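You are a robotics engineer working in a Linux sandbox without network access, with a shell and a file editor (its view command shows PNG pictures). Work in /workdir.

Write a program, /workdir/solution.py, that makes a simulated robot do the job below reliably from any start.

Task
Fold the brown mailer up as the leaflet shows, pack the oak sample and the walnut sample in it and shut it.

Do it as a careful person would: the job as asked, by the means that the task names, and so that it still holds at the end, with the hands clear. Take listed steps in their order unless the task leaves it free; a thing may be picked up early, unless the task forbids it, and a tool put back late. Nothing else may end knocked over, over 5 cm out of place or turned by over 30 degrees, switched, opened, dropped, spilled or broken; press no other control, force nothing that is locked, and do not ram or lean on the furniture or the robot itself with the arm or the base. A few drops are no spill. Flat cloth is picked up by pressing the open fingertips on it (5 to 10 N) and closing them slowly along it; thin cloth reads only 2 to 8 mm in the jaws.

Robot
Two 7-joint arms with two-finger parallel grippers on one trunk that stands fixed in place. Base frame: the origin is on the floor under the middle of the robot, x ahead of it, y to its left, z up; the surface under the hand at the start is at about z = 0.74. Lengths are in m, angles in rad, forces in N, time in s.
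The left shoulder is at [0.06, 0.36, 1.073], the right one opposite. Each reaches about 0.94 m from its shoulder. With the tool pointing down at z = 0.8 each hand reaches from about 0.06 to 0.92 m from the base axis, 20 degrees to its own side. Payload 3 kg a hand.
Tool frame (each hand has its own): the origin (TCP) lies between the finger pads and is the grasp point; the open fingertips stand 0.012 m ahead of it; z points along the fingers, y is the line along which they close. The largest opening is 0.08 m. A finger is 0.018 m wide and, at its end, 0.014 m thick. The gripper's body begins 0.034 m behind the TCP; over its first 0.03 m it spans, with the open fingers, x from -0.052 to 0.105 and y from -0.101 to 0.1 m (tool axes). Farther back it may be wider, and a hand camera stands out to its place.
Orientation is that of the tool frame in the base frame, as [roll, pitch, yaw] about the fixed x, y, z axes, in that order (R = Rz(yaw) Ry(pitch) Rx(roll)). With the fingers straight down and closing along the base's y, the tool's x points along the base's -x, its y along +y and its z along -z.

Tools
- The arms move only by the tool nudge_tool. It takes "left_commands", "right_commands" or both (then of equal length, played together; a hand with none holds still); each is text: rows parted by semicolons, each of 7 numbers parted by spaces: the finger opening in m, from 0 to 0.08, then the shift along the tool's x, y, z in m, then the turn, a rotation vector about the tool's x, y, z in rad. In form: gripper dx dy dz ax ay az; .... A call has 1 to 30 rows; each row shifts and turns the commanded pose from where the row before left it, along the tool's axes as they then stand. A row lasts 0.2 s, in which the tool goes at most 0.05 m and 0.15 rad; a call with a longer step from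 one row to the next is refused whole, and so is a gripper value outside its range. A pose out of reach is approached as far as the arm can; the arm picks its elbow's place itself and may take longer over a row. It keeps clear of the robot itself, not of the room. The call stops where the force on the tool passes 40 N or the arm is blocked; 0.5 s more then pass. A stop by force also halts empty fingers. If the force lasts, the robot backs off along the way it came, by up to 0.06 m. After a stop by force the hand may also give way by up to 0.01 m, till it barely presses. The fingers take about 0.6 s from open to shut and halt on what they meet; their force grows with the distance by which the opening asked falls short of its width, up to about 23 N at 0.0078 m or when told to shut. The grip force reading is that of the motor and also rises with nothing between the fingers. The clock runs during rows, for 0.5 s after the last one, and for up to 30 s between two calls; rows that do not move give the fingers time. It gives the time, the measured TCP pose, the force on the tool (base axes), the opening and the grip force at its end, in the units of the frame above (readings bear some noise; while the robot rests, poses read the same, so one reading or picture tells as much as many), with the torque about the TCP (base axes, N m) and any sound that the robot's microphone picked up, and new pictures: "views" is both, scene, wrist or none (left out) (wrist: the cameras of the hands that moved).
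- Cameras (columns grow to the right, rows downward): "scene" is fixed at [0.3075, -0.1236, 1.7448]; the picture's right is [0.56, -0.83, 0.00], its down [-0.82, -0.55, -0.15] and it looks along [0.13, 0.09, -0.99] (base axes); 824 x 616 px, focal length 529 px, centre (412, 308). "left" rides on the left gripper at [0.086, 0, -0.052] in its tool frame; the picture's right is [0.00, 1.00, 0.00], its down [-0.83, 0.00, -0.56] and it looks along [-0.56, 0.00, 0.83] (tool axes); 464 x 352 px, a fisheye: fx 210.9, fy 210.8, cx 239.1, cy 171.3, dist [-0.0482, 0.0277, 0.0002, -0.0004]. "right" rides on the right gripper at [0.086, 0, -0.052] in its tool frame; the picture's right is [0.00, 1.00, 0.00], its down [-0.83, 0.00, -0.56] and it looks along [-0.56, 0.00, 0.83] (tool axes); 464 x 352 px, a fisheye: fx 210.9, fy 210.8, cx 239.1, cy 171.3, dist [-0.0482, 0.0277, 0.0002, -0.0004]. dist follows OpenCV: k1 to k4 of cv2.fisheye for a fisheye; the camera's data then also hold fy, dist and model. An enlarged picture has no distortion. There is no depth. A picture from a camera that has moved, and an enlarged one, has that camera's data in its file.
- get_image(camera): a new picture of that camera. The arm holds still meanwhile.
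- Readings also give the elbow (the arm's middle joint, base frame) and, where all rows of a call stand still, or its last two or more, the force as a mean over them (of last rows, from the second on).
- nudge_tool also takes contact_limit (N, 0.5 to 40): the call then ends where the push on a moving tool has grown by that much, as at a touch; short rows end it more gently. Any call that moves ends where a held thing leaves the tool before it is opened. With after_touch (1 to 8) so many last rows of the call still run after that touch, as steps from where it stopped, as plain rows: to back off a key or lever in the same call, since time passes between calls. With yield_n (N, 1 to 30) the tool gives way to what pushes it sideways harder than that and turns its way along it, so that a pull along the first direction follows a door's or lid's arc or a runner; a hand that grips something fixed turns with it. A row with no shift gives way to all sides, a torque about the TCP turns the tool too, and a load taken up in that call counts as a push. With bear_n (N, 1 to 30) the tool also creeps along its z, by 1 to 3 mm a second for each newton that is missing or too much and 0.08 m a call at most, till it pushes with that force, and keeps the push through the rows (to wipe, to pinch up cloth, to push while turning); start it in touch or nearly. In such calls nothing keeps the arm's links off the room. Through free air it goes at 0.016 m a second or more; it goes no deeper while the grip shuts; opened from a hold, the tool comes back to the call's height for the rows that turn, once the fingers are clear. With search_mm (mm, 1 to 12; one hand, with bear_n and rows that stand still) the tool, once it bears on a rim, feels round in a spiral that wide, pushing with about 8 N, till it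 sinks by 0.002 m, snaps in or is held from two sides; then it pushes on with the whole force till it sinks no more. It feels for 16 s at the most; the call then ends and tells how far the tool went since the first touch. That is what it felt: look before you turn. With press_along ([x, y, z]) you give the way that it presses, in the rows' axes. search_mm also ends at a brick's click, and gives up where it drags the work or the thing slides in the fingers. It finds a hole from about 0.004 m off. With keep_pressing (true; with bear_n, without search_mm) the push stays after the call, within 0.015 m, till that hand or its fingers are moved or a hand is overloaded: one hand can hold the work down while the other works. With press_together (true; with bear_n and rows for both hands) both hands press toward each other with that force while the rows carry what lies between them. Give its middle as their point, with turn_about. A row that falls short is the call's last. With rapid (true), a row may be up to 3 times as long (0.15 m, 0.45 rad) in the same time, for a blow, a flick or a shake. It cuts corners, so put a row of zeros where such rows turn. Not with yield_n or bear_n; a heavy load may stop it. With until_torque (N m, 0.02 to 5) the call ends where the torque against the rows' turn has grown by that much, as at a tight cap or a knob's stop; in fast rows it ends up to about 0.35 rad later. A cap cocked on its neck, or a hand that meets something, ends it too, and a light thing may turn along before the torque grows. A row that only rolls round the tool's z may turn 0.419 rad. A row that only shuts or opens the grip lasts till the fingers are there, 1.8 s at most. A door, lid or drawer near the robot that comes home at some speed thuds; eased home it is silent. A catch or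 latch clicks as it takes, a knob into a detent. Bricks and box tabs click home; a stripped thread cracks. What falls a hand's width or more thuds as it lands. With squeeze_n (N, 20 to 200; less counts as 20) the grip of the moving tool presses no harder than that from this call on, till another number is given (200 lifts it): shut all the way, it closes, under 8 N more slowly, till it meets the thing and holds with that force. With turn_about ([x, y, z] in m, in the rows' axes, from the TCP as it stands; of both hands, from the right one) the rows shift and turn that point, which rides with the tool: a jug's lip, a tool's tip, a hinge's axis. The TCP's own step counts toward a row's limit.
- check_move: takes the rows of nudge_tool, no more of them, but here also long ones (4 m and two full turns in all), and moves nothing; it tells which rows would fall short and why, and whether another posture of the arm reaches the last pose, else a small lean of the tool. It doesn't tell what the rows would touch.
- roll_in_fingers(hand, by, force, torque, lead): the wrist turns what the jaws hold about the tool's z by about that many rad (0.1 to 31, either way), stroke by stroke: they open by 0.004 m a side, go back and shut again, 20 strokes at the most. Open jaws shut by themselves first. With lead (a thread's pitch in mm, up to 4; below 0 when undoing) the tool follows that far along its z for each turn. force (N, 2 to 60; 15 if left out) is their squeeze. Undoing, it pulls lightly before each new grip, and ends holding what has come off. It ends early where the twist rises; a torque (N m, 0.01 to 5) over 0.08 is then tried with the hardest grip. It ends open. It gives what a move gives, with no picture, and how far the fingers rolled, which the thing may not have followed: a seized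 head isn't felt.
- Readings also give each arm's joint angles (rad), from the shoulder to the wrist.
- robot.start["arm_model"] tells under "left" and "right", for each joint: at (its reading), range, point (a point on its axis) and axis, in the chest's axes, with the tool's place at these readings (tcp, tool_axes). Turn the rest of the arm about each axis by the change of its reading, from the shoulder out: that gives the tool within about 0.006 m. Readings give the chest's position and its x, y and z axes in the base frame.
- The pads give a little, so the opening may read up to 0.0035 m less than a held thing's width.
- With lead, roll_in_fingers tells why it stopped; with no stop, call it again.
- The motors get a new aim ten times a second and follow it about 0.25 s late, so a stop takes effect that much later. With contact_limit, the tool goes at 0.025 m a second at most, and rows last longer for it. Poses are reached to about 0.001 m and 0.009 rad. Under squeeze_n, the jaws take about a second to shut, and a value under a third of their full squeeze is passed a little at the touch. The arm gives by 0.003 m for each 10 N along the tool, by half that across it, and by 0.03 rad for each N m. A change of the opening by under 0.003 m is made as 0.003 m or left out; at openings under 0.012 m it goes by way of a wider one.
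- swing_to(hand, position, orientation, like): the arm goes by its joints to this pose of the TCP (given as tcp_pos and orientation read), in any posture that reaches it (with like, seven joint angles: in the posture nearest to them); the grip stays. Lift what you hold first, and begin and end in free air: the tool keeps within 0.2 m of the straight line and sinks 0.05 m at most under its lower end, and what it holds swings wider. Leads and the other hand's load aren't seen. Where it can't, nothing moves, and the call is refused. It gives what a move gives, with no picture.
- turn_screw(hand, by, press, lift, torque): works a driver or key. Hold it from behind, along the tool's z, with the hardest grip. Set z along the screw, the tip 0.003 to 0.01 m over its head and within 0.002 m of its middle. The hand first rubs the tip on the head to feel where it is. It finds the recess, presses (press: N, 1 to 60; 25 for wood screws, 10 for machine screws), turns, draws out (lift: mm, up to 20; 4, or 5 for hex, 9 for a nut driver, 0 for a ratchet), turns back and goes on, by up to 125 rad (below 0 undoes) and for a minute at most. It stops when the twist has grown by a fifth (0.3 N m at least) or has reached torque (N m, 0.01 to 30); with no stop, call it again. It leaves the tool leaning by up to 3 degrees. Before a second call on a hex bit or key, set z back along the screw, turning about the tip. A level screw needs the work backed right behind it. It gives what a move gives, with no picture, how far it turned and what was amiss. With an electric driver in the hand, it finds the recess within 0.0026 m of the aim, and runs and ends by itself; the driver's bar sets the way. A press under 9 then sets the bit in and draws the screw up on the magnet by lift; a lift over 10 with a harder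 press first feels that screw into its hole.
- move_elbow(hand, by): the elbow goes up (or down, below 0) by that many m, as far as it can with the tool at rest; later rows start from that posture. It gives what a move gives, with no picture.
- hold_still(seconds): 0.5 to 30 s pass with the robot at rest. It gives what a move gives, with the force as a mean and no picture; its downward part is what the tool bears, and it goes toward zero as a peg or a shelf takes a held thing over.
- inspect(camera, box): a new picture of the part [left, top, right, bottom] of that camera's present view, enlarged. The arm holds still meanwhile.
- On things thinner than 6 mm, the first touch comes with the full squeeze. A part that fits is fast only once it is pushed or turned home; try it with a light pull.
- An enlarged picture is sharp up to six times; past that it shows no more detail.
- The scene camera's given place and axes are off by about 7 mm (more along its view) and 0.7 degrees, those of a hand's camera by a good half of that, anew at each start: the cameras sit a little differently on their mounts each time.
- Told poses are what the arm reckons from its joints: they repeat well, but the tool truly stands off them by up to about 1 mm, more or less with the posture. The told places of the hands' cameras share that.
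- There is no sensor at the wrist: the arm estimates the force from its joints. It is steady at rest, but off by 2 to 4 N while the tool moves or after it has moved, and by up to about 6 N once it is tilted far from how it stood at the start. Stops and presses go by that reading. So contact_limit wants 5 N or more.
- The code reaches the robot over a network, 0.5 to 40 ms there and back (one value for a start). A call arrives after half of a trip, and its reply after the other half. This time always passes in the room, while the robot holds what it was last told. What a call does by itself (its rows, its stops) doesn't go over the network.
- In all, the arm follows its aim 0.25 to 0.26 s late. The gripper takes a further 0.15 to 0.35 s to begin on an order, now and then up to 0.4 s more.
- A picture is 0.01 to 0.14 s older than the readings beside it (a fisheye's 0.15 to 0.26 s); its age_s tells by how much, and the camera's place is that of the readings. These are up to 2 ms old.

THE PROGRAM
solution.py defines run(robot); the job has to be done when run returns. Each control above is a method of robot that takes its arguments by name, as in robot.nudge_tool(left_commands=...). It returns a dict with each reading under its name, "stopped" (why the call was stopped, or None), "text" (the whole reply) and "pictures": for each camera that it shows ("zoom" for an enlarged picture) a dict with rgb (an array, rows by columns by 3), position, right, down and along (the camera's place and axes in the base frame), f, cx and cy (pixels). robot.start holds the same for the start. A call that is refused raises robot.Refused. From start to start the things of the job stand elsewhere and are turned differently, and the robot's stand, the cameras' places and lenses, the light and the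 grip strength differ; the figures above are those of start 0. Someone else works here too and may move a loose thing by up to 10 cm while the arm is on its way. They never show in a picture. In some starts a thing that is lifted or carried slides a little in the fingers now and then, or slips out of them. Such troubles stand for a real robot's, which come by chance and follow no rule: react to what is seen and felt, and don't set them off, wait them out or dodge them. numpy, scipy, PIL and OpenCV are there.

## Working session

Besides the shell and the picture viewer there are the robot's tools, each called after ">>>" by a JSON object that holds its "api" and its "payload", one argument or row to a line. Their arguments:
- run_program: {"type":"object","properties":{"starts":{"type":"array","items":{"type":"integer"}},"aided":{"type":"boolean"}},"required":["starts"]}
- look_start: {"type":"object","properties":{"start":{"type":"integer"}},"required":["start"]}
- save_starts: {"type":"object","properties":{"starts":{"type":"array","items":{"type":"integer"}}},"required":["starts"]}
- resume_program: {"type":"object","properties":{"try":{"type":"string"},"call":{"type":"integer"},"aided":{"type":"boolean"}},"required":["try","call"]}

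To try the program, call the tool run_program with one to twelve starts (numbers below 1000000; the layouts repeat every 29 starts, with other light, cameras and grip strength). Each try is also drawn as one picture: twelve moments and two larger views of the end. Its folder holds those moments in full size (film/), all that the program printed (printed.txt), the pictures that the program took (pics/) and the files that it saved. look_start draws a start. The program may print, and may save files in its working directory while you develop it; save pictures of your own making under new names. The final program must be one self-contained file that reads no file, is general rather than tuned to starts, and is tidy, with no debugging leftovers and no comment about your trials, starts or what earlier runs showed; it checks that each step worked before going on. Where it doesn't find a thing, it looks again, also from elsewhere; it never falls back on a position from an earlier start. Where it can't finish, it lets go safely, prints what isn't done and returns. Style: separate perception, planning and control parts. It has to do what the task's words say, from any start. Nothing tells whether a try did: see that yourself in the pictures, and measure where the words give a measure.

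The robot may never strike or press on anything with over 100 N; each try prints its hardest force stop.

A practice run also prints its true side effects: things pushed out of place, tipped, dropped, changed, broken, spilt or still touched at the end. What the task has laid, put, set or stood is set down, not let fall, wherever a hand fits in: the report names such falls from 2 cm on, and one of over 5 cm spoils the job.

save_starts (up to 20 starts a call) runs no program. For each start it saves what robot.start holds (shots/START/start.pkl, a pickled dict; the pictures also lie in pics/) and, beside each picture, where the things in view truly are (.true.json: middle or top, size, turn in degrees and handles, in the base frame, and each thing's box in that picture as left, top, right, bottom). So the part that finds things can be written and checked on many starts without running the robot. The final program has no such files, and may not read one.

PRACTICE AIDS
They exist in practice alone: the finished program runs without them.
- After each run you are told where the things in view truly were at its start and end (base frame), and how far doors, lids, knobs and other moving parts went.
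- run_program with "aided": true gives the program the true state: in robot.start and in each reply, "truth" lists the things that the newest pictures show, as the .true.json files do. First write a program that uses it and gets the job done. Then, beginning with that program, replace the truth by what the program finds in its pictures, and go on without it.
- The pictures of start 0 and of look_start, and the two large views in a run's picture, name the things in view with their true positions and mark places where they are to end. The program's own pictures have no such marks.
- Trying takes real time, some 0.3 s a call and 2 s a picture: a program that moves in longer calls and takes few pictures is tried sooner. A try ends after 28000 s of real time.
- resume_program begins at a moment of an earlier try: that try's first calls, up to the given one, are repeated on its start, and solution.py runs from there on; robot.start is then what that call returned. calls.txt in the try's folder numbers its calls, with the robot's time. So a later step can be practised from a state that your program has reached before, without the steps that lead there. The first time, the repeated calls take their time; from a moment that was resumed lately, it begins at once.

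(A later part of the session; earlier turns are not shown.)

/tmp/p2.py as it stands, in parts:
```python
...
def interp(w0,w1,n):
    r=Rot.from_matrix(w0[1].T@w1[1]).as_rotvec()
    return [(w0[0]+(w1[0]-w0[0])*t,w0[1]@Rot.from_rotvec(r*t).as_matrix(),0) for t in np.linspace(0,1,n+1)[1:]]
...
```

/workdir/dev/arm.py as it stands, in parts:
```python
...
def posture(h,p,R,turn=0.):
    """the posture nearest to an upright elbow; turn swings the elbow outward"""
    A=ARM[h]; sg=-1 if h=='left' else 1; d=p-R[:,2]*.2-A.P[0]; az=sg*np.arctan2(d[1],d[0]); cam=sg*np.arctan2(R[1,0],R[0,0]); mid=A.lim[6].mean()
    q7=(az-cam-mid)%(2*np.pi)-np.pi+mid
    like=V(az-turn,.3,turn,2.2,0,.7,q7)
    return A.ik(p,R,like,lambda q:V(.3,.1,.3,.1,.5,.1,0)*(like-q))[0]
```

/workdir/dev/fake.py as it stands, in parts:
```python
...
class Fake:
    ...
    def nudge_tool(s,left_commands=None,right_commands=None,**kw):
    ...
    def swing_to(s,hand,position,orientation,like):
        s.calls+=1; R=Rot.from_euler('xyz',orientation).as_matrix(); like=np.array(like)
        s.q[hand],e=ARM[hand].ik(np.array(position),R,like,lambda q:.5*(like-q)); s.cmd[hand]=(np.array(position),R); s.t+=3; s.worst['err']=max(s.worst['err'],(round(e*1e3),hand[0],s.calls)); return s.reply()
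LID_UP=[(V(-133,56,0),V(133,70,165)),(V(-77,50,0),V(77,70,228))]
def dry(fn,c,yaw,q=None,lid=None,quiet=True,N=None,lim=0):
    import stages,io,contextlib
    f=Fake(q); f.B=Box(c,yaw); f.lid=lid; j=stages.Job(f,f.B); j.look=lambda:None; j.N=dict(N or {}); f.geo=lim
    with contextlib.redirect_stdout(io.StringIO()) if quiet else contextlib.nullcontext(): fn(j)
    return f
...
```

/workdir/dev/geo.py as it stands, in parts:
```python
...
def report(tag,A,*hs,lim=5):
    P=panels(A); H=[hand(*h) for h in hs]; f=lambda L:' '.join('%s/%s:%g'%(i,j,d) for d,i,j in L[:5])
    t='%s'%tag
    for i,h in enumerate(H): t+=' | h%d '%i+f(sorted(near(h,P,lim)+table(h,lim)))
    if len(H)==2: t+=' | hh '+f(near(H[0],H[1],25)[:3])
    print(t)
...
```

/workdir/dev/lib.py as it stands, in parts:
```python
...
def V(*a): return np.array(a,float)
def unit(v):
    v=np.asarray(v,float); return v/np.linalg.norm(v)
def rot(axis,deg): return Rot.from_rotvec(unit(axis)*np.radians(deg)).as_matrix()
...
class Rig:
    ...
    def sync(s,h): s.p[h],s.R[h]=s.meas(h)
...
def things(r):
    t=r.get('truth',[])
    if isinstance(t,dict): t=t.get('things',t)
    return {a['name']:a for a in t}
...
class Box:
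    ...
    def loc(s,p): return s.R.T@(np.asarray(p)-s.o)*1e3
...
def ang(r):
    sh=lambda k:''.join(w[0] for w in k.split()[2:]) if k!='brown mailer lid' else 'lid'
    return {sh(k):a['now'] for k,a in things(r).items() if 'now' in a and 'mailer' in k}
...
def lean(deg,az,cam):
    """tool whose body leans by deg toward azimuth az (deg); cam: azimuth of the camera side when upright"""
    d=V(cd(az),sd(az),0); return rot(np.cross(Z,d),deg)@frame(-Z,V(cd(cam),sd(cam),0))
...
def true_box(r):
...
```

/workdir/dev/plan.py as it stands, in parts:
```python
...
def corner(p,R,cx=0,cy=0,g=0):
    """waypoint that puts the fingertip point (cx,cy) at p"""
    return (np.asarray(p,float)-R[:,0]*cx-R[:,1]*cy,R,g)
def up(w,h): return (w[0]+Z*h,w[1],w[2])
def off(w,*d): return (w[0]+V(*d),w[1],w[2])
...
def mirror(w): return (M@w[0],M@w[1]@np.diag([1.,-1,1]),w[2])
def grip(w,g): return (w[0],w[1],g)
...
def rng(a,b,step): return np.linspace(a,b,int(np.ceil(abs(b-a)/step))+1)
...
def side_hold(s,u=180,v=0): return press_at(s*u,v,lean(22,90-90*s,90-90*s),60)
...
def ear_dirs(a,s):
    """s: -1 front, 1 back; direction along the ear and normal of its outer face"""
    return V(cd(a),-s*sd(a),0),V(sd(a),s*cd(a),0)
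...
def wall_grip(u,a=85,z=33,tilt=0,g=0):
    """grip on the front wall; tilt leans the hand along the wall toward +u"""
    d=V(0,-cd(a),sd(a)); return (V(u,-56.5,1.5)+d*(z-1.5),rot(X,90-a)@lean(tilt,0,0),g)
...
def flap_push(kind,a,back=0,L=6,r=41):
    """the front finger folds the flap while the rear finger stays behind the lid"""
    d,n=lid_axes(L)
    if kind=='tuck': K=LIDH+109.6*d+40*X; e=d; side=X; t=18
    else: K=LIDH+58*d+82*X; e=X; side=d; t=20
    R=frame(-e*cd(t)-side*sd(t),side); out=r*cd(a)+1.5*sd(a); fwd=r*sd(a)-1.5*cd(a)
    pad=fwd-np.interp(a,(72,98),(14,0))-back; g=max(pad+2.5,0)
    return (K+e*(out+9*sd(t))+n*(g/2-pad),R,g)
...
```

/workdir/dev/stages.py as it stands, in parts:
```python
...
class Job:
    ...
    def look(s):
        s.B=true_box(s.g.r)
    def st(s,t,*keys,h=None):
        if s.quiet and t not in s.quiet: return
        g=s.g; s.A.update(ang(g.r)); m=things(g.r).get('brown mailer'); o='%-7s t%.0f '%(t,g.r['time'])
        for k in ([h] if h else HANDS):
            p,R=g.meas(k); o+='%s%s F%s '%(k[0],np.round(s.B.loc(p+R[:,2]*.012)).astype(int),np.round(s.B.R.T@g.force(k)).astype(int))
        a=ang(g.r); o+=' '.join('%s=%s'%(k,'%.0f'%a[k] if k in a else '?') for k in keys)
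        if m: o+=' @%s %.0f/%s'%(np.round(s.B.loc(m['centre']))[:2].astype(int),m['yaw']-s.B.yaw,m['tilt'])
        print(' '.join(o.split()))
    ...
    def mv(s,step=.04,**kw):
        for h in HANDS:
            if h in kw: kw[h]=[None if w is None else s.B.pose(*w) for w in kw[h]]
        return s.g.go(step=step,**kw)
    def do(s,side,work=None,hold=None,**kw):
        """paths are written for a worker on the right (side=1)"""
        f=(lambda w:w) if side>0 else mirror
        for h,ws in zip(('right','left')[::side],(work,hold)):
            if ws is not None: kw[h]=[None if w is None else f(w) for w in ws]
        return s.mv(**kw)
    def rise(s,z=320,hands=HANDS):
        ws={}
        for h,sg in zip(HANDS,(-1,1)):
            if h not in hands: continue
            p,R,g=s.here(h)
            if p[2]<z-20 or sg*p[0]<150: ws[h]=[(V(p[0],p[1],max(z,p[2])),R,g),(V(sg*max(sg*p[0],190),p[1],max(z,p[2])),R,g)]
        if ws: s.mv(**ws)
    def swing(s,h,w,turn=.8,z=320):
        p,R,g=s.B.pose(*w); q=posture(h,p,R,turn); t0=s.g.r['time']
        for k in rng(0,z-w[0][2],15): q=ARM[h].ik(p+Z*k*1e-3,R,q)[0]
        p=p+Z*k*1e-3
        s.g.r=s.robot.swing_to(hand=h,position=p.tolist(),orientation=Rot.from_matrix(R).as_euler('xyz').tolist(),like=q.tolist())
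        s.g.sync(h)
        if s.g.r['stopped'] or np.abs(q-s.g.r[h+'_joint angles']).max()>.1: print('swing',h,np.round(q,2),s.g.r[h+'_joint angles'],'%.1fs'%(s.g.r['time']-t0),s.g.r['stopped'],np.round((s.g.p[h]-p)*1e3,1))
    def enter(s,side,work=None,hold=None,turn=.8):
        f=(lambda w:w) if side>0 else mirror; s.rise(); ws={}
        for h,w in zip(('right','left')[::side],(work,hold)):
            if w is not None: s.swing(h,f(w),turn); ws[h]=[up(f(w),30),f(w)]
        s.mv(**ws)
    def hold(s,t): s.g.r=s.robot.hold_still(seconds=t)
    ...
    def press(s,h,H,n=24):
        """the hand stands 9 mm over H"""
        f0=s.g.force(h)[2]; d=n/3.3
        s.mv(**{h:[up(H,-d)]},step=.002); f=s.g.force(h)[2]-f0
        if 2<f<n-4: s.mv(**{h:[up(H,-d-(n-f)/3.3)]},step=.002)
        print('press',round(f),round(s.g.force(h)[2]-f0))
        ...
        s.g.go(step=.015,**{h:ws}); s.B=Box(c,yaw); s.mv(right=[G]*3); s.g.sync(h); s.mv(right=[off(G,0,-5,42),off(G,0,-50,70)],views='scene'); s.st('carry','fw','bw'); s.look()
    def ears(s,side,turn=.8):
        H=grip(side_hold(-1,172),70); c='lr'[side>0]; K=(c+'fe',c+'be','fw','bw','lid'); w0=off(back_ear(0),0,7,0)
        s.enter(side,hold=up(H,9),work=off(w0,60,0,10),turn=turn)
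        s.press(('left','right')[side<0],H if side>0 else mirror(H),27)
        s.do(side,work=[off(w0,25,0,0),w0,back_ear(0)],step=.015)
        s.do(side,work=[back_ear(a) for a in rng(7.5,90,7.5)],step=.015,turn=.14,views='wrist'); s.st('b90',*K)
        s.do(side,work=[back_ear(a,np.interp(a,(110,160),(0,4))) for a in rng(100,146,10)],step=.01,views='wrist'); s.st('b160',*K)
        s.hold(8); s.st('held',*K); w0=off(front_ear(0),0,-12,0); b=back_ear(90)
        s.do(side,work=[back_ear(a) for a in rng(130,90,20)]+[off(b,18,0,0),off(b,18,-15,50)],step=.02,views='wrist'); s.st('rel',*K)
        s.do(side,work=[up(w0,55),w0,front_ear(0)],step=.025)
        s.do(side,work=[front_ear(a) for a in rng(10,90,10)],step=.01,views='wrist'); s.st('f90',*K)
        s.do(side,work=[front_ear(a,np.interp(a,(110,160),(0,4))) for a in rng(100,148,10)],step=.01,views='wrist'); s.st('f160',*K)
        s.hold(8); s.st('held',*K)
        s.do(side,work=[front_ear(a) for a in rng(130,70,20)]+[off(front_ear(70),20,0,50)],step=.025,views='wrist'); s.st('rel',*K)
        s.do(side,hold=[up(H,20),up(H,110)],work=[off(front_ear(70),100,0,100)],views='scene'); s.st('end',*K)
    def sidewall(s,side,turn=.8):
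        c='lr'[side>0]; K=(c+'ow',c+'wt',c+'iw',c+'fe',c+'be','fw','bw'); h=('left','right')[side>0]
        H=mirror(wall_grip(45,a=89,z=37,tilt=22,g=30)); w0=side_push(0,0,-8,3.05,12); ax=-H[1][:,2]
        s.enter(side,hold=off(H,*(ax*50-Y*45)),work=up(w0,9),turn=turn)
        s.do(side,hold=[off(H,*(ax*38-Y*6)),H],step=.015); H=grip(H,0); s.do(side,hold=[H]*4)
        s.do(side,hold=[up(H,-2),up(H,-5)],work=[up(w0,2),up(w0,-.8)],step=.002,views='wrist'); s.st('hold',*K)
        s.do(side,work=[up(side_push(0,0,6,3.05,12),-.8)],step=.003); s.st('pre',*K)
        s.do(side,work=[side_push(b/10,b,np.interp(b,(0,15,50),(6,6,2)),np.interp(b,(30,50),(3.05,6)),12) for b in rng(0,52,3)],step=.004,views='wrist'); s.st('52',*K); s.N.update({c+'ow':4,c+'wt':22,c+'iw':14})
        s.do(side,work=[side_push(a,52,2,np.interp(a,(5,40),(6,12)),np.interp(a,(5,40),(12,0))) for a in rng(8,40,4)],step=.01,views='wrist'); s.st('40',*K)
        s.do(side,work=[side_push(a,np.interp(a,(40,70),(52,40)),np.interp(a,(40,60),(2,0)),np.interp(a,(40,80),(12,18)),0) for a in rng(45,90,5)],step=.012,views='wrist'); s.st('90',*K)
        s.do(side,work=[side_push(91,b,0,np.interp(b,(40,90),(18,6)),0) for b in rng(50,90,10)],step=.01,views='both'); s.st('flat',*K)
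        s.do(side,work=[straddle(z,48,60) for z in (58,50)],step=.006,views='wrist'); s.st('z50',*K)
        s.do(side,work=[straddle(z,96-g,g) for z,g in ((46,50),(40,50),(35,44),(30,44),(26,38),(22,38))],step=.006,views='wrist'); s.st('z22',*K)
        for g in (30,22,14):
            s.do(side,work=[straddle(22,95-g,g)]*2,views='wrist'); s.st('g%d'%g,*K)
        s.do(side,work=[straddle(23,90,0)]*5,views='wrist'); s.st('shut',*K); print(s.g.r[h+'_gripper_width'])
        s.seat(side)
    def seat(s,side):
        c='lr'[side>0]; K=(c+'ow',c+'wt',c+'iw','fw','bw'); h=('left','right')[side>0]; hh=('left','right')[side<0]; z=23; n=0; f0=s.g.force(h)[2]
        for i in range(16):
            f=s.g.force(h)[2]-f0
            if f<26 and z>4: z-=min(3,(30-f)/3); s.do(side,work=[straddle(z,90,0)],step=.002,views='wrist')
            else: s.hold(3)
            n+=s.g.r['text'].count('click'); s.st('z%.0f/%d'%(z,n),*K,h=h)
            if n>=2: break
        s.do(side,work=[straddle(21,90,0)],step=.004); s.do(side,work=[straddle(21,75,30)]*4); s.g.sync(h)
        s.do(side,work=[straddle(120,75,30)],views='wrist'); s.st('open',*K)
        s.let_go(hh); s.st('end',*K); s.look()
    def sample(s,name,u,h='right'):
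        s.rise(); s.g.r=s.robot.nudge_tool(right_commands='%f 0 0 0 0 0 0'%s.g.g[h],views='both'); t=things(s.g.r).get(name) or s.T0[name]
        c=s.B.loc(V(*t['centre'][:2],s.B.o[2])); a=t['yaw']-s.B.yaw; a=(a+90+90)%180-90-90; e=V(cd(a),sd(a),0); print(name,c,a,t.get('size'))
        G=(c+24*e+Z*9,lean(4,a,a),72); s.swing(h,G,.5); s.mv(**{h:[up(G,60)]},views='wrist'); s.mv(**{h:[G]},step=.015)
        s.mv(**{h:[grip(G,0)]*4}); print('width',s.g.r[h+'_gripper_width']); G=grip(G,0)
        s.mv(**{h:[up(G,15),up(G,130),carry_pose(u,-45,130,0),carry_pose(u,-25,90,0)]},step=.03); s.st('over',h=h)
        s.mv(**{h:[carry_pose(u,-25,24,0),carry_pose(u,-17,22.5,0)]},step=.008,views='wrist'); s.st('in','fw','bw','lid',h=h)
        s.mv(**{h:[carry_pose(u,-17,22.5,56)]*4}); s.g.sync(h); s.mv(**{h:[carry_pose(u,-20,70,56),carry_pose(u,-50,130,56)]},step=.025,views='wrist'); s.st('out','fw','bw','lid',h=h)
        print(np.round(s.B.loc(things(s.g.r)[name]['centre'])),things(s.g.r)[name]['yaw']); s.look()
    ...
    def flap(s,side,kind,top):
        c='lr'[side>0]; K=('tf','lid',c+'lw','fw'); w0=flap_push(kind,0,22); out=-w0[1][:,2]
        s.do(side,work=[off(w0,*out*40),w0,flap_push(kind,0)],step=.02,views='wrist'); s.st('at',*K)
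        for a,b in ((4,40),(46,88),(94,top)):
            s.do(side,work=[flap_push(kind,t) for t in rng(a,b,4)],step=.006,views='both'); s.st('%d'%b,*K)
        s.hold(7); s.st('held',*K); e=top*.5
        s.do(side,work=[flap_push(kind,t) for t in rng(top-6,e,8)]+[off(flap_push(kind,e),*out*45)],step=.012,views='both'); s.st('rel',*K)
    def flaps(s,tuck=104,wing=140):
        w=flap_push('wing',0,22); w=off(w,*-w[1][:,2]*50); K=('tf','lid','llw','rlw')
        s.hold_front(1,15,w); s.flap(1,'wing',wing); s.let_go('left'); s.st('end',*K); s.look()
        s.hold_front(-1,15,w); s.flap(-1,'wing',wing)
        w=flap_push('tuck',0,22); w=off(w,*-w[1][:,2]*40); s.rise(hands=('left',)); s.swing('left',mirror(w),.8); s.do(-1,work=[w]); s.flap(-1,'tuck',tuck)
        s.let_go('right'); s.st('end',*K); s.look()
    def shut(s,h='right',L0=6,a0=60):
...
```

```bash
cd /workdir; cat >> dev/plan.py <<'E'
def front_ear(a,back=0):
    e,m=ear_dirs(a,-1); R=rot(X,np.interp(a,(0,90,140),(8,0,-6)))@lean(17,0,-90)
    r=np.interp(a,(0,90),(42,40)) if a<=90 else np.interp(a,(90,146),(22,32))
    return corner(V(89.8,-58.3-back,29)+r*e+1.5*m,R,-9 if a<=90 else 9,-14*np.sign(R[0,1]))
def back_ear(a,back=0,g=72):
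    e,m=ear_dirs(a,1); t=np.clip(a,0,90); R=rot(Z,-t)@lean(np.interp(t,(15,60),(24,12)),0,0); mt=ear_dirs(t,1)[1]
    p=V(89.8,np.interp(a,(0,90),(61,58.5)),29)+np.interp(a,(0,90,150),(32,32,42))*e+1.5*m+Y*back
    return (p+9*unit(R[:,0]*(1,1,0))-g/2*mt,R,g)
E
cat > /tmp/p4.py <<'E'
import sys; sys.path.insert(0,'/workdir/dev')
import geo
from plan import *
N=dict(fw=87,bw=86,lid=11)
for a in (0,20,45,70,90,91,110,130,146): geo.report('f%d'%a,dict(N,rfe=a,rbe=86),front_ear(a))
for a in (0,20,45,70,90,110,130,146): geo.report('b%d'%a,dict(N,rbe=a),back_ear(a))
E
python /tmp/p4.py
cat > solution.py <<'E'
import sys; sys.path.insert(0,'/workdir/dev')
from stages import *
def run(robot):
    s=Job(robot); t0=time.time(); side=1
    H=grip(side_hold(-1,172),70); K=('rfe','rbe','row','fw','bw'); w0=off(back_ear(0),0,9,0)
    def sh(t):
        a=ang(s.g.r); print(t,' '.join('%s=%s'%(k,a.get(k)) for k in K),np.round(s.B.loc(true_box(s.g.r).o),1)[:2],'%.1f'%(true_box(s.g.r).yaw-s.B.yaw))
    s.enter(side,hold=up(H,9),work=off(w0,60,0,10)); s.press('left',H,27)
    s.do(side,work=[off(w0,25,0,0),w0,back_ear(0)],step=.015)
    for a,b in ((7.5,45),(52,90),(100,120),(130,146)):
        s.do(side,work=[back_ear(t) for t in rng(a,b,7.5)],step=.012,turn=.14,views='wrist'); sh('b%d'%b)
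    s.hold(7); b=back_ear(90); w0=off(front_ear(0),0,-14,0)
    s.do(side,work=[back_ear(a) for a in rng(135,90,15)]+[off(b,18,0,0),off(b,18,-15,50)],step=.015,views='wrist'); sh('rel')
    s.do(side,work=[up(w0,55),w0,front_ear(0)],step=.025)
    for a,b in ((7.5,45),(52,90),(100,120),(130,148)):
        s.do(side,work=[front_ear(t) for t in rng(a,b,7.5)],step=.01,views='wrist'); sh('f%d'%b)
    s.hold(7)
    s.do(side,work=[front_ear(a) for a in rng(135,75,15)]+[off(front_ear(75),15,0,0),off(front_ear(70),20,0,50)],step=.015,views='wrist'); sh('rel')
    P=lambda v:(V(60,v,50),lean(35,45,135),0)
    s.do(side,work=[off(front_ear(70),130,0,80),(V(230,100,130),P(0)[1],0),off(P(100),40,20,40),P(92)],views='both'); sh('behind')
    for v in (80,74,70):
        s.do(side,work=[P(v)]*3,step=.004,views='wrist'); sh('push%d'%v)
    s.do(side,work=[P(92)],step=.004,views='wrist'); sh('rel')
    print(time.time()-t0,s.g.r['time'])
E
python - <<'E'
import sys; sys.path.insert(0,'/workdir/dev')
import geo
from plan import *
P=lambda v:(V(60,v,50),lean(35,45,135),0)
for v,b in ((92,75),(80,80),(74,86),(70,90)): geo.report('p',dict(fw=87,bw=b,lid=11,rbe=86),P(v),lim=10)
E
```

```text
f0 | h0 tip+/rfe:0.1 dia+/rfe:1.6 tip-/rfe:3.6
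f20 | h0 tip+/rfe:0.4 dia+/rfe:2.6 tip-/rfe:4.7
f45 | h0 tip+/rfe:0.3 dia+/rfe:2.7
f70 | h0 tip+/rfe:0.1 dia+/rfe:2.5
f90 | h0 tip+/rfe:-0 dia+/rfe:0.7 root+/rfe:3.2
f91 | h0 tip+/rfe:-0 dia+/rfe:0.7 root+/rfe:3.2
f110 | h0 tip+/rfe:-0.1 dia+/rfe:1.6 root+/rfe:3.5
f130 | h0 tip+/rfe:-0.3 dia+/rfe:3.2
f146 | h0 tip+/rfe:-0.3 dia+/rfe:4.1
b0 | h0 bbox/rlw:-1 dia-/rbe:1.3 tip-/rbe:1.3 mid/rlw:4
b20 | h0 dia-/rbe:0.7 tip-/rbe:0.7 mid/rlw:1.5
b45 | h0 dia-/rbe:0.1 tip-/rbe:0.1
b70 | h0 dia-/rbe:-0.2 tip-/rbe:-0.2 bbox/lid:0.9 bbox/rlw:1.5
b90 | h0 bbox/lid:-1.7 dia-/rbe:-0 tip-/rbe:-0 l6/tf:1.2 bbox/rlw:2.2
b110 | h0 bbox/lid:0 tip-/rbe:0.1 dia-/rbe:1.6 l6/tf:2.9
b130 | h0 bbox/lid:-3.1 l6/tf:-0.3 tip-/rbe:0.1 dia-/rbe:2.9
b146 | h0 bbox/lid:-9.3 l6/tf:-6.4 tip-/rbe:0.2 l7/lid:2.2 dia-/rbe:3.8
p | h0 body/lid:-42.3 body/tf:-28.9 bbox/rlw:-14.8 mid/rlw:-1.3 body/rlw:2.8
p | h0 body/lid:-41.8 body/tf:-25.7 bbox/rlw:-17.5 tip-/bw:-2.4 tip-/lid:-1.2
p | h0 body/lid:-32.5 body/tf:-15.1 bbox/rlw:-12.4 tip-/bw:-2.4 tip-/lid:-0.4
p | h0 body/lid:-26.1 bbox/rlw:-8.8 body/tf:-8.5 tip-/bw:-2.5 tip-/lid:-0.1
```

```bash
cd /workdir; cat >> dev/plan.py <<'E'
def back_ear(a,back=0,g=72):
    e,m=ear_dirs(a,1); t=np.clip(a,0,90); R=rot(Z,-t)@lean(np.interp(a,(15,60,100,146),(28,16,16,21)),0,0); mt=ear_dirs(t,1)[1]
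    p=V(89.8,np.interp(a,(0,90),(61,58.5)),np.interp(a,(90,146),(31,36)))+np.interp(a,(0,90,150),(32,32,42))*e+1.5*m+Y*back
    return (p+9*unit(R[:,0]*(1,1,0))-g/2*mt,R,g)
E
python /tmp/p4.py | tail -8
python - <<'E'
s=open('/workdir/solution.py').read()
a=s.index("    P=lambda"); b=s.index("    print(time")
s=s[:a]+'''    P=lambda v:(V(40,v,205),lean(0,0,-90),0)
    s.do(side,work=[off(front_ear(70),90,0,80),(V(200,-30,280),P(0)[1],0),up(P(110),70),P(110)],views='both'); sh('behind')
    for v in (50,36,30):
        s.do(side,work=[P(v)]*3,step=.008,views='wrist'); sh('push%d'%v)
    s.hold(3); s.do(side,work=[P(80)],step=.008,views='wrist'); sh('rel')
'''+s[b:]
s=s.replace("'fw','bw')","'fw','bw','lid')")
open('/workdir/solution.py','w').write(s)
E
```

```text
b0 | h0 bbox/rlw:-1.3 dia-/rbe:1.1 tip-/rbe:1.1
b20 | h0 dia-/rbe:0.6 tip-/rbe:0.6
b45 | h0 dia-/rbe:-0 tip-/rbe:-0
b70 | h0 dia-/rbe:-0.2 tip-/rbe:-0.2 bbox/lid:4.5 bbox/rlw:4.5
b90 | h0 dia-/rbe:0 tip-/rbe:0 bbox/lid:2.2 bbox/rlw:2.2
b110 | h0 tip-/rbe:0.2 dia-/rbe:2.2 bbox/lid:4.8
b130 | h0 tip-/rbe:0.6 bbox/lid:3.9 dia-/rbe:4.7
b146 | h0 bbox/lid:-0.6 tip-/rbe:1
```

>>> {"api": "resume_program", "payload": {
  "try": "064_start0",
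  "call": 56,
  "aided": true
}}

```text
start 0: the program ran to its end; ended at 216 s after 25 calls; force stops 0; side effects: mailer left inner is still touched; picture: runs/066_start0/film.png
truly, at the start (base frame, m): brown mailer middle [0.397, 0.05, 0.741], turned -93.0 degrees; oak sample middle [0.394, -0.258, 0.748], turned 83.0 degrees; brown mailer inside top [0.401, 0.05, 0.743], turned -93.0 degrees; walnut sample middle [0.621, -0.184, 0.748], turned -27.0 degrees; brown mailer left lid wing middle [0.576, 0.144, 0.741], turned to 0.0 degrees (shut 90.0, open 0.0); brown mailer left back ear middle [0.49, 0.159, 0.741], turned to 0.0 degrees (shut 90.0, open 0.0); brown mailer lid middle [0.569, 0.039, 0.741], turned to -0.0 degrees (shut 90.0, open 0.0); brown mailer back wall middle [0.484, 0.045, 0.741], turned to -0.0 degrees (shut 90.0, open 0.0); brown mailer tuck flap middle [0.651, 0.034, 0.741], turned to -0.0 degrees (shut 90.0, open 0.0); brown mailer left outer wall middle [0.405, 0.174, 0.741], turned to -0.0 degrees (shut 90.0, open 0.0); brown mailer left wall top middle [0.407, 0.207, 0.741], turned to 0.0 degrees (shut 90.0, open 0.0); brown mailer left inner wall middle [0.409, 0.241, 0.741], turned to 0.0 degrees (shut 90.0, open 0.0); end bracket middle [0.525, -0.438, 0.757], turned 5.0 degrees; brown mailer right lid wing middle [0.564, -0.065, 0.741], turned to 0.0 degrees (shut 90.0, open 0.0); brown mailer right back ear middle [0.476, -0.07, 0.741], turned to 0.0 degrees (shut 90.0, open 0.0); brown mailer left front ear middle [0.319, 0.17, 0.741], turned to -0.0 degrees (shut 90.0, open 0.0)
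truly, at the end (base frame, m): brown mailer middle [0.52, 0.1, 0.742], turned -90.0 degrees; oak sample middle [0.394, -0.258, 0.748], turned 83.0 degrees; brown mailer inside top [0.524, 0.1, 0.743], turned -90.0 degrees; walnut sample middle [0.621, -0.184, 0.748], turned -27.0 degrees; brown mailer left inner wall middle [0.518, 0.292, 0.741], turned to 0.3 degrees (shut 90.0, open 0.0); brown mailer left wall top middle [0.519, 0.258, 0.741], turned to -0.3 degrees (shut 90.0, open 0.0); brown mailer left outer wall middle [0.519, 0.224, 0.742], turned to 0.0 degrees (shut 90.0, open 0.0); brown mailer tuck flap middle [0.564, 0.101, 0.938], turned to 2.2 degrees (shut 90.0, open 0.0); brown mailer left back ear middle [0.578, 0.216, 0.771], turned to -0.8 degrees (shut 90.0, open 0.0); brown mailer left front ear middle [0.455, 0.215, 0.77], turned to -0.8 degrees (shut 90.0, open 0.0); brown mailer lid middle [0.575, 0.101, 0.857], turned to 11.5 degrees (shut 90.0, open 0.0); brown mailer right lid wing middle [0.575, -0.004, 0.858], turned to 0.2 degrees (shut 90.0, open 0.0); brown mailer left lid wing middle [0.574, 0.205, 0.858], turned to 0.0 degrees (shut 90.0, open 0.0); red sanding drum middle [0.543, 0.443, 0.75], turned 90.0 degrees; brown mailer back wall middle [0.579, 0.101, 0.772], turned to 85.1 degrees (shut 90.0, open 0.0); brown mailer front wall middle [0.456, 0.1, 0.771], turned to 77.1 degrees (shut 90.0, open 0.0)
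truly, parts that move: brown mailer left lid wing turns from 90 (shut) to 0 (open) degrees: 0 at the start, 0 to 0 on the way, 0 at the end; brown mailer left back ear turns from 90 (shut) to 0 (open) degrees: 0 at the start, -0.8 to 0 on the way, -0.8 at the end; brown mailer lid turns from 90 (shut) to 0 (open) degrees: -0 at the start, -0 to 11.5 on the way, 11.5 at the end; brown mailer back wall turns from 90 (shut) to 0 (open) degrees: -0 at the start, -0 to 92 on the way, 85.1 at the end; brown mailer tuck flap turns from 90 (shut) to 0 (open) degrees: -0 at the start, -0 to 2.2 on the way, 2.2 at the end; brown mailer left outer wall turns from 90 (shut) to 0 (open) degrees: -0 at the start, -0 to 0.2 on the way, 0 at the end; brown mailer left wall top turns from 90 (shut) to 0 (open) degrees: 0 at the start, -0.3 to 0 on the way, -0.3 at the end; brown mailer left inner wall turns from 90 (shut) to 0 (open) degrees: 0 at the start, 0 to 0.3 on the way, 0.3 at the end
press 24 24
b45 rfe=-0.8 rbe=42.0 row=0.1 fw=None bw=90.3 lid=None [ 0.3 -0.2] 0.1
b90 rfe=-0.8 rbe=89.7 row=0.1 fw=81.9 bw=86.8 lid=11.2 [ 0.3 -0. ] 0.2
b120 rfe=-0.8 rbe=116.8 row=0.1 fw=81.9 bw=84.3 lid=11.2 [ 0.3 -0. ] 0.2
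b146 rfe=-0.8 rbe=138.5 row=0.1 fw=81.9 bw=78.2 lid=11.2 [ 0.3 -0. ] 0.2
rel rfe=-0.8 rbe=81.4 row=0.0 fw=81.9 bw=77.8 lid=11.2 [ 0.1 -0. ] 0.2
f45 rfe=41.1 rbe=81.4 row=0.0 fw=86.1 bw=None lid=None [ 0.2 -0. ] 0.2
f90 rfe=88.3 rbe=81.4 row=0.0 fw=84.8 bw=None lid=None [ 0.2 -0. ] 0.2
f120 rfe=119.3 rbe=81.4 row=0.0 fw=86.4 bw=None lid=None [0.2 0.2] 0.2
f148 rfe=145.0 rbe=81.4 row=0.0 fw=80.3 bw=77.8 lid=None [0.2 0.2] 0.2
rel rfe=84.9 rbe=81.4 row=0.0 fw=None bw=None lid=None [0.2 0.2] 0.1
behind rfe=None rbe=None row=None fw=77.1 bw=77.8 lid=11.2 [0.1 0.3] 0.2
push50 rfe=None rbe=None row=None fw=77.1 bw=86.6 lid=11.2 [0.1 0.3] 0.2
push36 rfe=None rbe=None row=None fw=77.1 bw=90.5 lid=11.3 [0.1 0.3] 0.2
push30 rfe=None rbe=None row=None fw=77.1 bw=92.0 lid=11.5 [0.1 0.3] 0.2
rel rfe=None rbe=None row=None fw=77.1 bw=85.1 lid=11.5 [0.1 0.3] 0.0
150.4581582546234 216.4
```

```bash
cd /workdir; cat >> dev/plan.py <<'E'
def back_ear(a,back=0,g=72):
    e,m=ear_dirs(a,1); t=np.clip(a,0,90); R=rot(Z,-t)@lean(np.interp(a,(15,60,100,146),(28,16,16,21)),0,0); mt=ear_dirs(t,1)[1]
    p=V(89.8,np.interp(a,(0,90,110,146),(62,58.5,59,62.5)),np.interp(a,(90,146),(31,36)))+np.interp(a,(0,90,150),(32,32,42))*e+1.5*m+Y*back
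    return (p+9*unit(R[:,0]*(1,1,0))-g/2*mt,R,g)
def lid_nudge(v): return (V(40,v,205),lean(0,0,-90),60)
def straddle(z,pad,g,v=-9):
    return (V(pad+g/2,v,z),lean(0,0,-90),g)
_side_push=side_push
def side_push(a,b,k,m,lam,g=60): return _side_push(a,b,k,m,lam,g,np.interp(a,(0,60),(-2,-9)))
E
python - <<'E'
s=open('/workdir/dev/stages.py').read()
a=s.index("    def ears(s"); b=s.index("    def sidewall(")
s=s[:a]+'''    def need(s,ok,t):
        if not ok: print('FAILED',t,s.A); raise SystemExit
    def park(s,h):
        sg=1 if h=='left' else -1; s.rise(hands=(h,)); p=V(.38,.5*sg,1.12); R=lean(0,0,180); q=posture(h,p,R,0.)
        s.g.r=s.robot.swing_to(hand=h,position=p.tolist(),orientation=Rot.from_matrix(R).as_euler('xyz').tolist(),like=q.tolist()); s.g.sync(h)
    def ears(s,side,turn=.8):
        H=grip(side_hold(-1,172),70); c='lr'[side>0]; K=(c+'fe',c+'be','fw','bw','lid'); w0=off(back_ear(0),0,11,0)
        s.enter(side,hold=up(H,9),work=off(w0,60,0,10),turn=turn)
        s.press(('left','right')[side<0],H if side>0 else mirror(H),27)
        s.do(side,work=[off(w0,25,0,0),w0]+[back_ear(a) for a in rng(0,90,7.5)],step=.015,turn=.14)
        s.do(side,work=[back_ear(a) for a in rng(100,146,8)],step=.01,views='wrist'); s.st('b146',*K)
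        s.hold(6); w0=off(front_ear(0),0,-14,0); b=back_ear(90)
        s.do(side,work=[back_ear(a) for a in rng(130,90,20)]+[off(b,18,0,0),off(b,18,-15,50),up(w0,55),w0,front_ear(0)],step=.025)
        s.do(side,work=[front_ear(a) for a in rng(7.5,148,7.5)],step=.01,views='wrist'); s.st('f148',*K)
        s.hold(6)
        s.do(side,work=[front_ear(a) for a in rng(135,75,15)]+[off(front_ear(75),15,0,0),off(front_ear(70),20,0,50)],step=.02,views='wrist'); s.st('rel',*K)
        s.do(side,hold=[up(H,20),up(H,110)],work=[off(front_ear(70),100,0,100)],views='scene'); s.st('end',*K); s.look(); s.need(min(s.A[c+'fe'],s.A[c+'be'])>72,'ears')
'''+s[b:]
s=s.replace("def sidewall(s,side,turn=.8):","def sidewall(s,side,first,turn=.8):")
s=s.replace("work=up(w0,9),turn=turn)\n        s.do(side,hold=[off(H,*(ax*38-Y*6)),H],step=.015); H=grip(H,0); s.do(side,hold=[H]*4)\n","""work=up(lid_nudge(115),45) if first else up(w0,9),turn=turn)
        s.do(side,hold=[off(H,*(ax*38-Y*6)),H],step=.015); H=grip(H,0); s.do(side,hold=[H]*4)
        if first:
            s.do(side,hold=[up(H,-2),up(H,-5)],work=[lid_nudge(115),lid_nudge(80)],step=.02); s.do(side,work=[lid_nudge(42)],step=.008,views='wrist'); s.st('nudge',*K,'lid')
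            s.do(side,work=[lid_nudge(60),off(lid_nudge(70),0,0,45),off(lid_nudge(70),170,0,45),off(w0,0,0,150),up(w0,30),up(w0,9)],views='wrist'); s.st('nudged',*K,'lid'); H=up(H,-5); H=up(H,0)
""")
s=s.replace("s.do(side,hold=[up(H,-2),up(H,-5)],work=[up(w0,2),up(w0,-.8)],step=.002,views='wrist'); s.st('hold',*K)\n        s.do(side,work=[up(side_push","s.do(side,hold=None if first else [up(H,-2),up(H,-5)],work=[up(w0,2),up(w0,-.8)],step=.002)\n        s.do(side,work=[up(side_push")
s=s.replace("for b in rng(0,52,3)],step=.004,views='wrist'); s.st('52',*K);","for b in rng(0,52,3)],step=.004);")
s=s.replace("for a in rng(8,40,4)],step=.01,views='wrist'); s.st('40',*K)","for a in rng(8,40,4)],step=.01)")
s=s.replace("for a in rng(45,90,5)],step=.012,views='wrist'); s.st('90',*K)","for a in rng(45,90,5)],step=.012)")
s=s.replace("rng(50,90,10)],step=.01,views='both')","rng(50,90,10)],step=.01,views='wrist')")
s=s.replace("""        for g in (30,22,14):
            s.do(side,work=[straddle(22,95-g,g)]*2,views='wrist'); s.st('g%d'%g,*K)
""","""        s.do(side,work=[straddle(22,95-g,g) for g in (30,30,22,22,14,14)])
""")
s=s.replace("for i in range(16):","for i in range(10):").replace("            if n>=2: break\n","            if n>=2: break\n        s.need(n>=2,'click')\n")
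s=s.replace("""        G=(c+24*e+Z*9,lean(4,a,a),72); s.swing(h,G,.5); s.mv(**{h:[up(G,60)]},views='wrist'); s.mv(**{h:[G]},step=.015)
""","""        G=(c+24*e+Z*9,lean(4,a,a),72); s.swing(h,G,.5); s.mv(**{h:[up(G,60)]},views='wrist')
        t=things(s.g.r).get(name,t); c=s.B.loc(V(*t['centre'][:2],s.B.o[2])); G=(c+24*e+Z*9,G[1],72); s.mv(**{h:[up(G,40),G]},step=.015)
""")
s=s.replace("        s.rise(); s.g.r=s.robot.nudge_tool(right_commands","        s.rise(hands=(h,)); s.g.r=s.robot.nudge_tool(right_commands")
s=s.replace("""        for a,b in ((4,40),(46,88),(94,top)):
            s.do(side,work=[flap_push(kind,t) for t in rng(a,b,4)],step=.006,views='both')""","""        for a,b in ((4,40),(46,88),(94,top)):
            s.do(side,work=[flap_push(kind,t) for t in rng(a,b,5)],step=.006,views='wrist')""")
open('/workdir/dev/stages.py','w').write(s)
E
sed -n '/def sidewall/,/def sample/p' dev/stages.py | head -14
cat > /tmp/p5.py <<'E'
import sys; sys.path.insert(0,'/workdir/dev')
from fake import *
import geo
from plan import *
N=dict(fw=89,bw=85,lfe=90,rfe=90,lbe=90,rbe=90,row=90,rwt=80,riw=100,lid=11.5)
H=mirror(wall_grip(45,a=89,z=37,tilt=22))
geo.report('str',N,straddle(20,90,0),H,lim=10); geo.report('str',N,straddle(50,48,60),lim=10)
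for v,b in ((80,78),(50,86),(42,88)): geo.report('n',dict(N,bw=b),lid_nudge(v),H,lim=10)
def seq(j):
    j.need=lambda *a:None; j.A.update(lfe=0,lbe=0,rfe=0,rbe=0); j.ears(1); j.ears(-1); j.sidewall(1,True); j.sidewall(-1,False); j.park('left')
f=dry(seq,(.52,.1),-90,lid=LID_UP); print(f.worst,f.t)
E
python /tmp/p5.py
cat > solution.py <<'E'
import sys; sys.path.insert(0,'/workdir/dev')
from stages import *
def run(robot):
    s=Job(robot); s.ears(1); s.ears(-1); s.sidewall(1,True); s.sidewall(-1,False); s.park('left')
    s.sample('oak sample',-30); s.sample('walnut sample',30); s.flaps(); s.shut()
E
```

```text
    def sidewall(s,side,first,turn=.8):
        c='lr'[side>0]; K=(c+'ow',c+'wt',c+'iw',c+'fe',c+'be','fw','bw'); h=('left','right')[side>0]
        H=mirror(wall_grip(45,a=89,z=37,tilt=22,g=30)); w0=side_push(0,0,-8,3.05,12); ax=-H[1][:,2]
        s.enter(side,hold=off(H,*(ax*50-Y*45)),work=up(lid_nudge(115),45) if first else up(w0,9),turn=turn)
        s.do(side,hold=[off(H,*(ax*38-Y*6)),H],step=.015); H=grip(H,0); s.do(side,hold=[H]*4)
        if first:
            s.do(side,hold=[up(H,-2),up(H,-5)],work=[lid_nudge(115),lid_nudge(80)],step=.02); s.do(side,work=[lid_nudge(42)],step=.008,views='wrist'); s.st('nudge',*K,'lid')
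            s.do(side,work=[lid_nudge(60),off(lid_nudge(70),0,0,45),off(lid_nudge(70),170,0,45),off(w0,0,0,150),up(w0,30),up(w0,9)],views='wrist'); s.st('nudged',*K,'lid'); H=up(H,-5); H=up(H,0)
        s.do(side,hold=None if first else [up(H,-2),up(H,-5)],work=[up(w0,2),up(w0,-.8)],step=.002)
        s.do(side,work=[up(side_push(0,0,6,3.05,12),-.8)],step=.003); s.st('pre',*K)
        s.do(side,work=[side_push(b/10,b,np.interp(b,(0,15,50),(6,6,2)),np.interp(b,(30,50),(3.05,6)),12) for b in rng(0,52,3)],step=.004); s.N.update({c+'ow':4,c+'wt':22,c+'iw':14})
        s.do(side,work=[side_push(a,52,2,np.interp(a,(5,40),(6,12)),np.interp(a,(5,40),(12,0))) for a in rng(8,40,4)],step=.01)
        s.do(side,work=[side_push(a,np.interp(a,(40,70),(52,40)),np.interp(a,(40,60),(2,0)),np.interp(a,(40,80),(12,18)),0) for a in rng(45,90,5)],step=.012)
        s.do(side,work=[side_push(91,b,0,np.interp(b,(40,90),(18,6)),0) for b in rng(50,90,10)],step=.01,views='wrist'); s.st('flat',*K)
str | h0 dia+/riw:-4.9 tip+/riw:-4.9 dia-/row:-4.8 tip-/row:-4.8 l6/tf:-2.8 | h1 dia+/fw:-1.5 dia-/fw:-1.5 tip+/fw:-1.5 tip-/fw:-1.5 body/lid:8.3 | hh body/bbox:5.6
str | h0 l6/tf:2.2 l7/tf:6.8 bbox/lid:8.3 bbox/rlw:8.3
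n | h0 dia+/tf:-1.1 tip+/tf:-1.1 tip-/tf:-1.1 dia-/tf:2.2 | h1 dia+/fw:-1.5 dia-/fw:-1.5 tip+/fw:-1.5 tip-/fw:-1.5 root+/fw:8.5 | hh 
n | h0 tip+/tf:-2.5 tip-/tf:-2.5 dia+/tf:-0.4 dia-/tf:2.2 | h1 dia+/fw:-1.5 dia-/fw:-1.5 tip+/fw:-1.5 tip-/fw:-1.5 body/lid:5.7 | hh 
n | h0 tip+/tf:-3.3 tip-/tf:-3.3 dia+/tf:-0.6 dia-/tf:2.7 | h1 dia+/fw:-1.5 dia-/fw:-1.5 tip+/fw:-1.5 tip-/fw:-1.5 body/lid:0.5 | hh 
{'lim': (0.16, 'l4', 61), 'gap': (44, 'l6', 'hub', 74), 'lid': (10, 'll6', 74), 'err': (1, 'l', 4), 'trunk': (999,)} 208.80000000000013
```

>>> {"api": "resume_program", "payload": {
  "try": "064_start0",
  "call": 56,
  "aided": true
}}

```text
start 0: the program ran to its end; ended at 307 s after 56 calls; force stops 0; side effects: mailer front is still touched; mailer right front ear is still touched; picture: runs/067_start0/film.png
truly, at the start (base frame, m): brown mailer middle [0.397, 0.05, 0.741], turned -93.0 degrees; oak sample middle [0.394, -0.258, 0.748], turned 83.0 degrees; brown mailer inside top [0.401, 0.05, 0.743], turned -93.0 degrees; walnut sample middle [0.621, -0.184, 0.748], turned -27.0 degrees; brown mailer left lid wing middle [0.576, 0.144, 0.741], turned to 0.0 degrees (shut 90.0, open 0.0); brown mailer left back ear middle [0.49, 0.159, 0.741], turned to 0.0 degrees (shut 90.0, open 0.0); brown mailer lid middle [0.569, 0.039, 0.741], turned to -0.0 degrees (shut 90.0, open 0.0); brown mailer back wall middle [0.484, 0.045, 0.741], turned to -0.0 degrees (shut 90.0, open 0.0); brown mailer tuck flap middle [0.651, 0.034, 0.741], turned to -0.0 degrees (shut 90.0, open 0.0); brown mailer left outer wall middle [0.405, 0.174, 0.741], turned to -0.0 degrees (shut 90.0, open 0.0); brown mailer left wall top middle [0.407, 0.207,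 0.741], turned to 0.0 degrees (shut 90.0, open 0.0); brown mailer left inner wall middle [0.409, 0.241, 0.741], turned to 0.0 degrees (shut 90.0, open 0.0); end bracket middle [0.525, -0.438, 0.757], turned 5.0 degrees; brown mailer right lid wing middle [0.564, -0.065, 0.741], turned to 0.0 degrees (shut 90.0, open 0.0); brown mailer right back ear middle [0.476, -0.07, 0.741], turned to 0.0 degrees (shut 90.0, open 0.0); brown mailer left front ear middle [0.319, 0.17, 0.741], turned to -0.0 degrees (shut 90.0, open 0.0)
truly, at the end (base frame, m): brown mailer middle [0.518, 0.102, 0.741], turned -89.0 degrees; oak sample middle [0.394, -0.258, 0.748], turned 83.0 degrees; brown mailer inside top [0.522, 0.102, 0.743], turned -89.0 degrees; walnut sample middle [0.621, -0.184, 0.748], turned -27.0 degrees; brown mailer right front ear middle [0.489, 0.012, 0.77], turned to 90.3 degrees (shut 90.0, open 0.0); brown mailer right back ear middle [0.555, 0.009, 0.773], turned to 81.9 degrees (shut 90.0, open 0.0); brown mailer right outer wall middle [0.52, -0.022, 0.743], turned to 3.3 degrees (shut 90.0, open 0.0); brown mailer front wall middle [0.463, 0.102, 0.772], turned to 92.4 degrees (shut 90.0, open 0.0); brown mailer left front ear middle [0.487, 0.195, 0.77], turned to 83.9 degrees (shut 90.0, open 0.0); brown mailer right wall top middle [0.52, -0.055, 0.747], turned to 25.5 degrees (shut 90.0, open 0.0); brown mailer right inner wall middle [0.52, -0.084, 0.762], turned to -1.0 degrees (shut 90.0, open 0.0); brown mailer left back ear middle [0.553, 0.196, 0.773], turned to 83.0 degrees (shut 90.0, open 0.0); brown mailer left outer wall middle [0.517, 0.226, 0.742], turned to 0.2 degrees (shut 90.0, open 0.0); brown mailer right lid wing middle [0.578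, -0.002, 0.858], turned to 0.2 degrees (shut 90.0, open 0.0); brown mailer back wall middle [0.578, 0.103, 0.772], turned to 83.6 degrees (shut 90.0, open 0.0); brown mailer left wall top middle [0.517, 0.26, 0.742], turned to -0.3 degrees (shut 90.0, open 0.0)
truly, parts that move: brown mailer left lid wing turns from 90 (shut) to 0 (open) degrees: 0 at the start, 0 to 0 on the way, 0 at the end; brown mailer left back ear turns from 90 (shut) to 0 (open) degrees: 0 at the start, -0.8 to 141.6 on the way, 83 at the end; brown mailer lid turns from 90 (shut) to 0 (open) degrees: -0 at the start, -0 to 11.2 on the way, 11.1 at the end; brown mailer back wall turns from 90 (shut) to 0 (open) degrees: -0 at the start, -0 to 88.2 on the way, 83.6 at the end; brown mailer tuck flap turns from 90 (shut) to 0 (open) degrees: -0 at the start, -0 to 2.2 on the way, 2.2 at the end; brown mailer left outer wall turns from 90 (shut) to 0 (open) degrees: -0 at the start, -0 to 0.2 on the way, 0.2 at the end; brown mailer left wall top turns from 90 (shut) to 0 (open) degrees: 0 at the start, -0.3 to 0 on the way, -0.3 at the end; brown mailer left inner wall turns from 90 (shut) to 0 (open) degrees: 0 at the start, 0 to 0.3 on the way, 0.3 at the end
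 fw=81 bw=76 lid=? @[0 1] -0/0
rel t195 l[-172 0 6] F[ 1 -4 26] r[140 -29 74] F[ 2 -2 1] rfe=84 rbe=82 fw=? bw=? lid=? @[0 1] -0/0
end t197 l[-172 -1 116] F[0 1 0] r[219 -30 123] F[ 2 -2 0] rfe=84 rbe=82 fw=? bw=? lid=? @[0 1] -0/0
press 20 26
b146 t216 l[-21 29 36] F[-2 -1 0] r[171 0 6] F[ 5 -10 27] lfe=-1 lbe=142 fw=78 bw=75 lid=11 @[0 0] -0/0
f148 t231 l[-77 -31 24] F[-3 3 2] r[171 0 6] F[ 5 -9 26] lfe=144 lbe=83 fw=82 bw=75 lid=? @[0 0] -0/0
rel t239 l[-138 -30 74] F[0 2 0] r[171 0 6] F[ 4 -8 25] lfe=84 lbe=83 fw=? bw=? lid=? @[0 0] -0/0
end t241 l[-218 -29 124] F[-3 2 0] r[173 0 115] F[ 3 -1 0] lfe=84 lbe=83 fw=? bw=? lid=? @[0 0] -0/0
nudge t263 l[-45 -59 37] F[-1 0 15] r[ 40 42 205] F[2 0 0] row=? rwt=? riw=? rfe=83 rbe=? fw=90 bw=88 lid=11 @[ 0 -2] -0/0
nudged t267 l[-45 -59 37] F[-1 -1 17] r[270 -2 19] F[ 0 -2 1] row=0 rwt=-0 riw=0 rfe=83 rbe=? fw=90 bw=85 lid=11 @[ 0 -2] -0/0
pre t270 l[-45 -58 37] F[-3 -1 16] r[260 -2 9] F[13 -3 6] row=0 rwt=-0 riw=0 rfe=83 rbe=? fw=90 bw=85 @[-1 -2] -0/0
flat t281 l[-46 -58 37] F[-4 -1 17] r[79 -9 67] F[ 1 -2 2] row=3 rwt=26 riw=-1 rfe=84 rbe=82 fw=90 bw=84 @[-2 -1] -0/0
z50 t282 l[-46 -58 37] F[-3 0 12] r[77 -9 50] F[ 1 -2 0] row=3 rwt=26 riw=-1 rfe=84 rbe=82 fw=90 bw=84 @[-2 -1] -0/0
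z22 t284 l[-46 -58 37] F[-2 0 13] r[77 -9 23] F[ 1 -2 1] row=3 rwt=26 riw=-1 rfe=84 rbe=82 fw=90 bw=84 @[-2 -1] -0/0
shut t287 l[-45 -58 37] F[-1 0 14] r[89 -9 23] F[-1 -1 1] row=3 rwt=26 riw=-1 rfe=89 rbe=82 fw=89 bw=84 @[-1 -1] -0/0
0.003
z20/0 t288 r[89 -8 23] F[-1 0 6] row=3 rwt=26 riw=-1 fw=90 bw=84 @[-1 -1] -0/0
z17/0 t289 r[88 -8 22] F[ 1 0 10] row=3 rwt=26 riw=-1 fw=90 bw=84 @[-1 -1] -0/0
z14/0 t290 r[88 -7 21] F[ 2 -2 15] row=3 rwt=26 riw=-1 fw=92 bw=84 @[-1 -1] -0/0
z11/0 t291 r[88 -7 20] F[ 4 -1 19] row=3 rwt=26 riw=-1 fw=92 bw=84 @[-1 -1] -0/0
z8/0 t292 r[88 -7 20] F[ 6 -5 28] row=3 rwt=26 riw=-1 fw=92 bw=84 @[-1 -1] 1/0
z8/0 t296 r[88 -7 20] F[ 6 -4 26] row=3 rwt=26 riw=-1 fw=92 bw=84 @[-1 -2] 1/0
z6/0 t296 r[88 -7 20] F[ 5 -3 28] row=3 rwt=26 riw=-1 fw=92 bw=84 @[-1 -2] 1/0
z6/0 t300 r[88 -7 20] F[ 5 -3 27] row=3 rwt=26 riw=-1 fw=92 bw=84 @[-1 -2] 1/0
z6/0 t303 r[87 -7 20] F[ 5 -3 27] row=3 rwt=26 riw=-1 fw=92 bw=84 @[-1 -2] 1/0
z6/0 t307 r[87 -7 20] F[ 4 -3 27] row=3 rwt=26 riw=-1 fw=92 bw=84 @[-1 -2] 1/0
FAILED click {'liw': 0.3, 'lwt': -0.3, 'bw': 83.6, 'low': 0.2, 'rbe': 81.9, 'lid': 11.1, 'lfe': 83.9, 'fw': 92.4, 'lbe': 83.0, 'row': 3.3, 'rlw': 0.2, 'rfe': 90.3, 'rwt': 25.5, 'riw': -1.0, 'llw': 0.0, 'tf': 2.2}
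```

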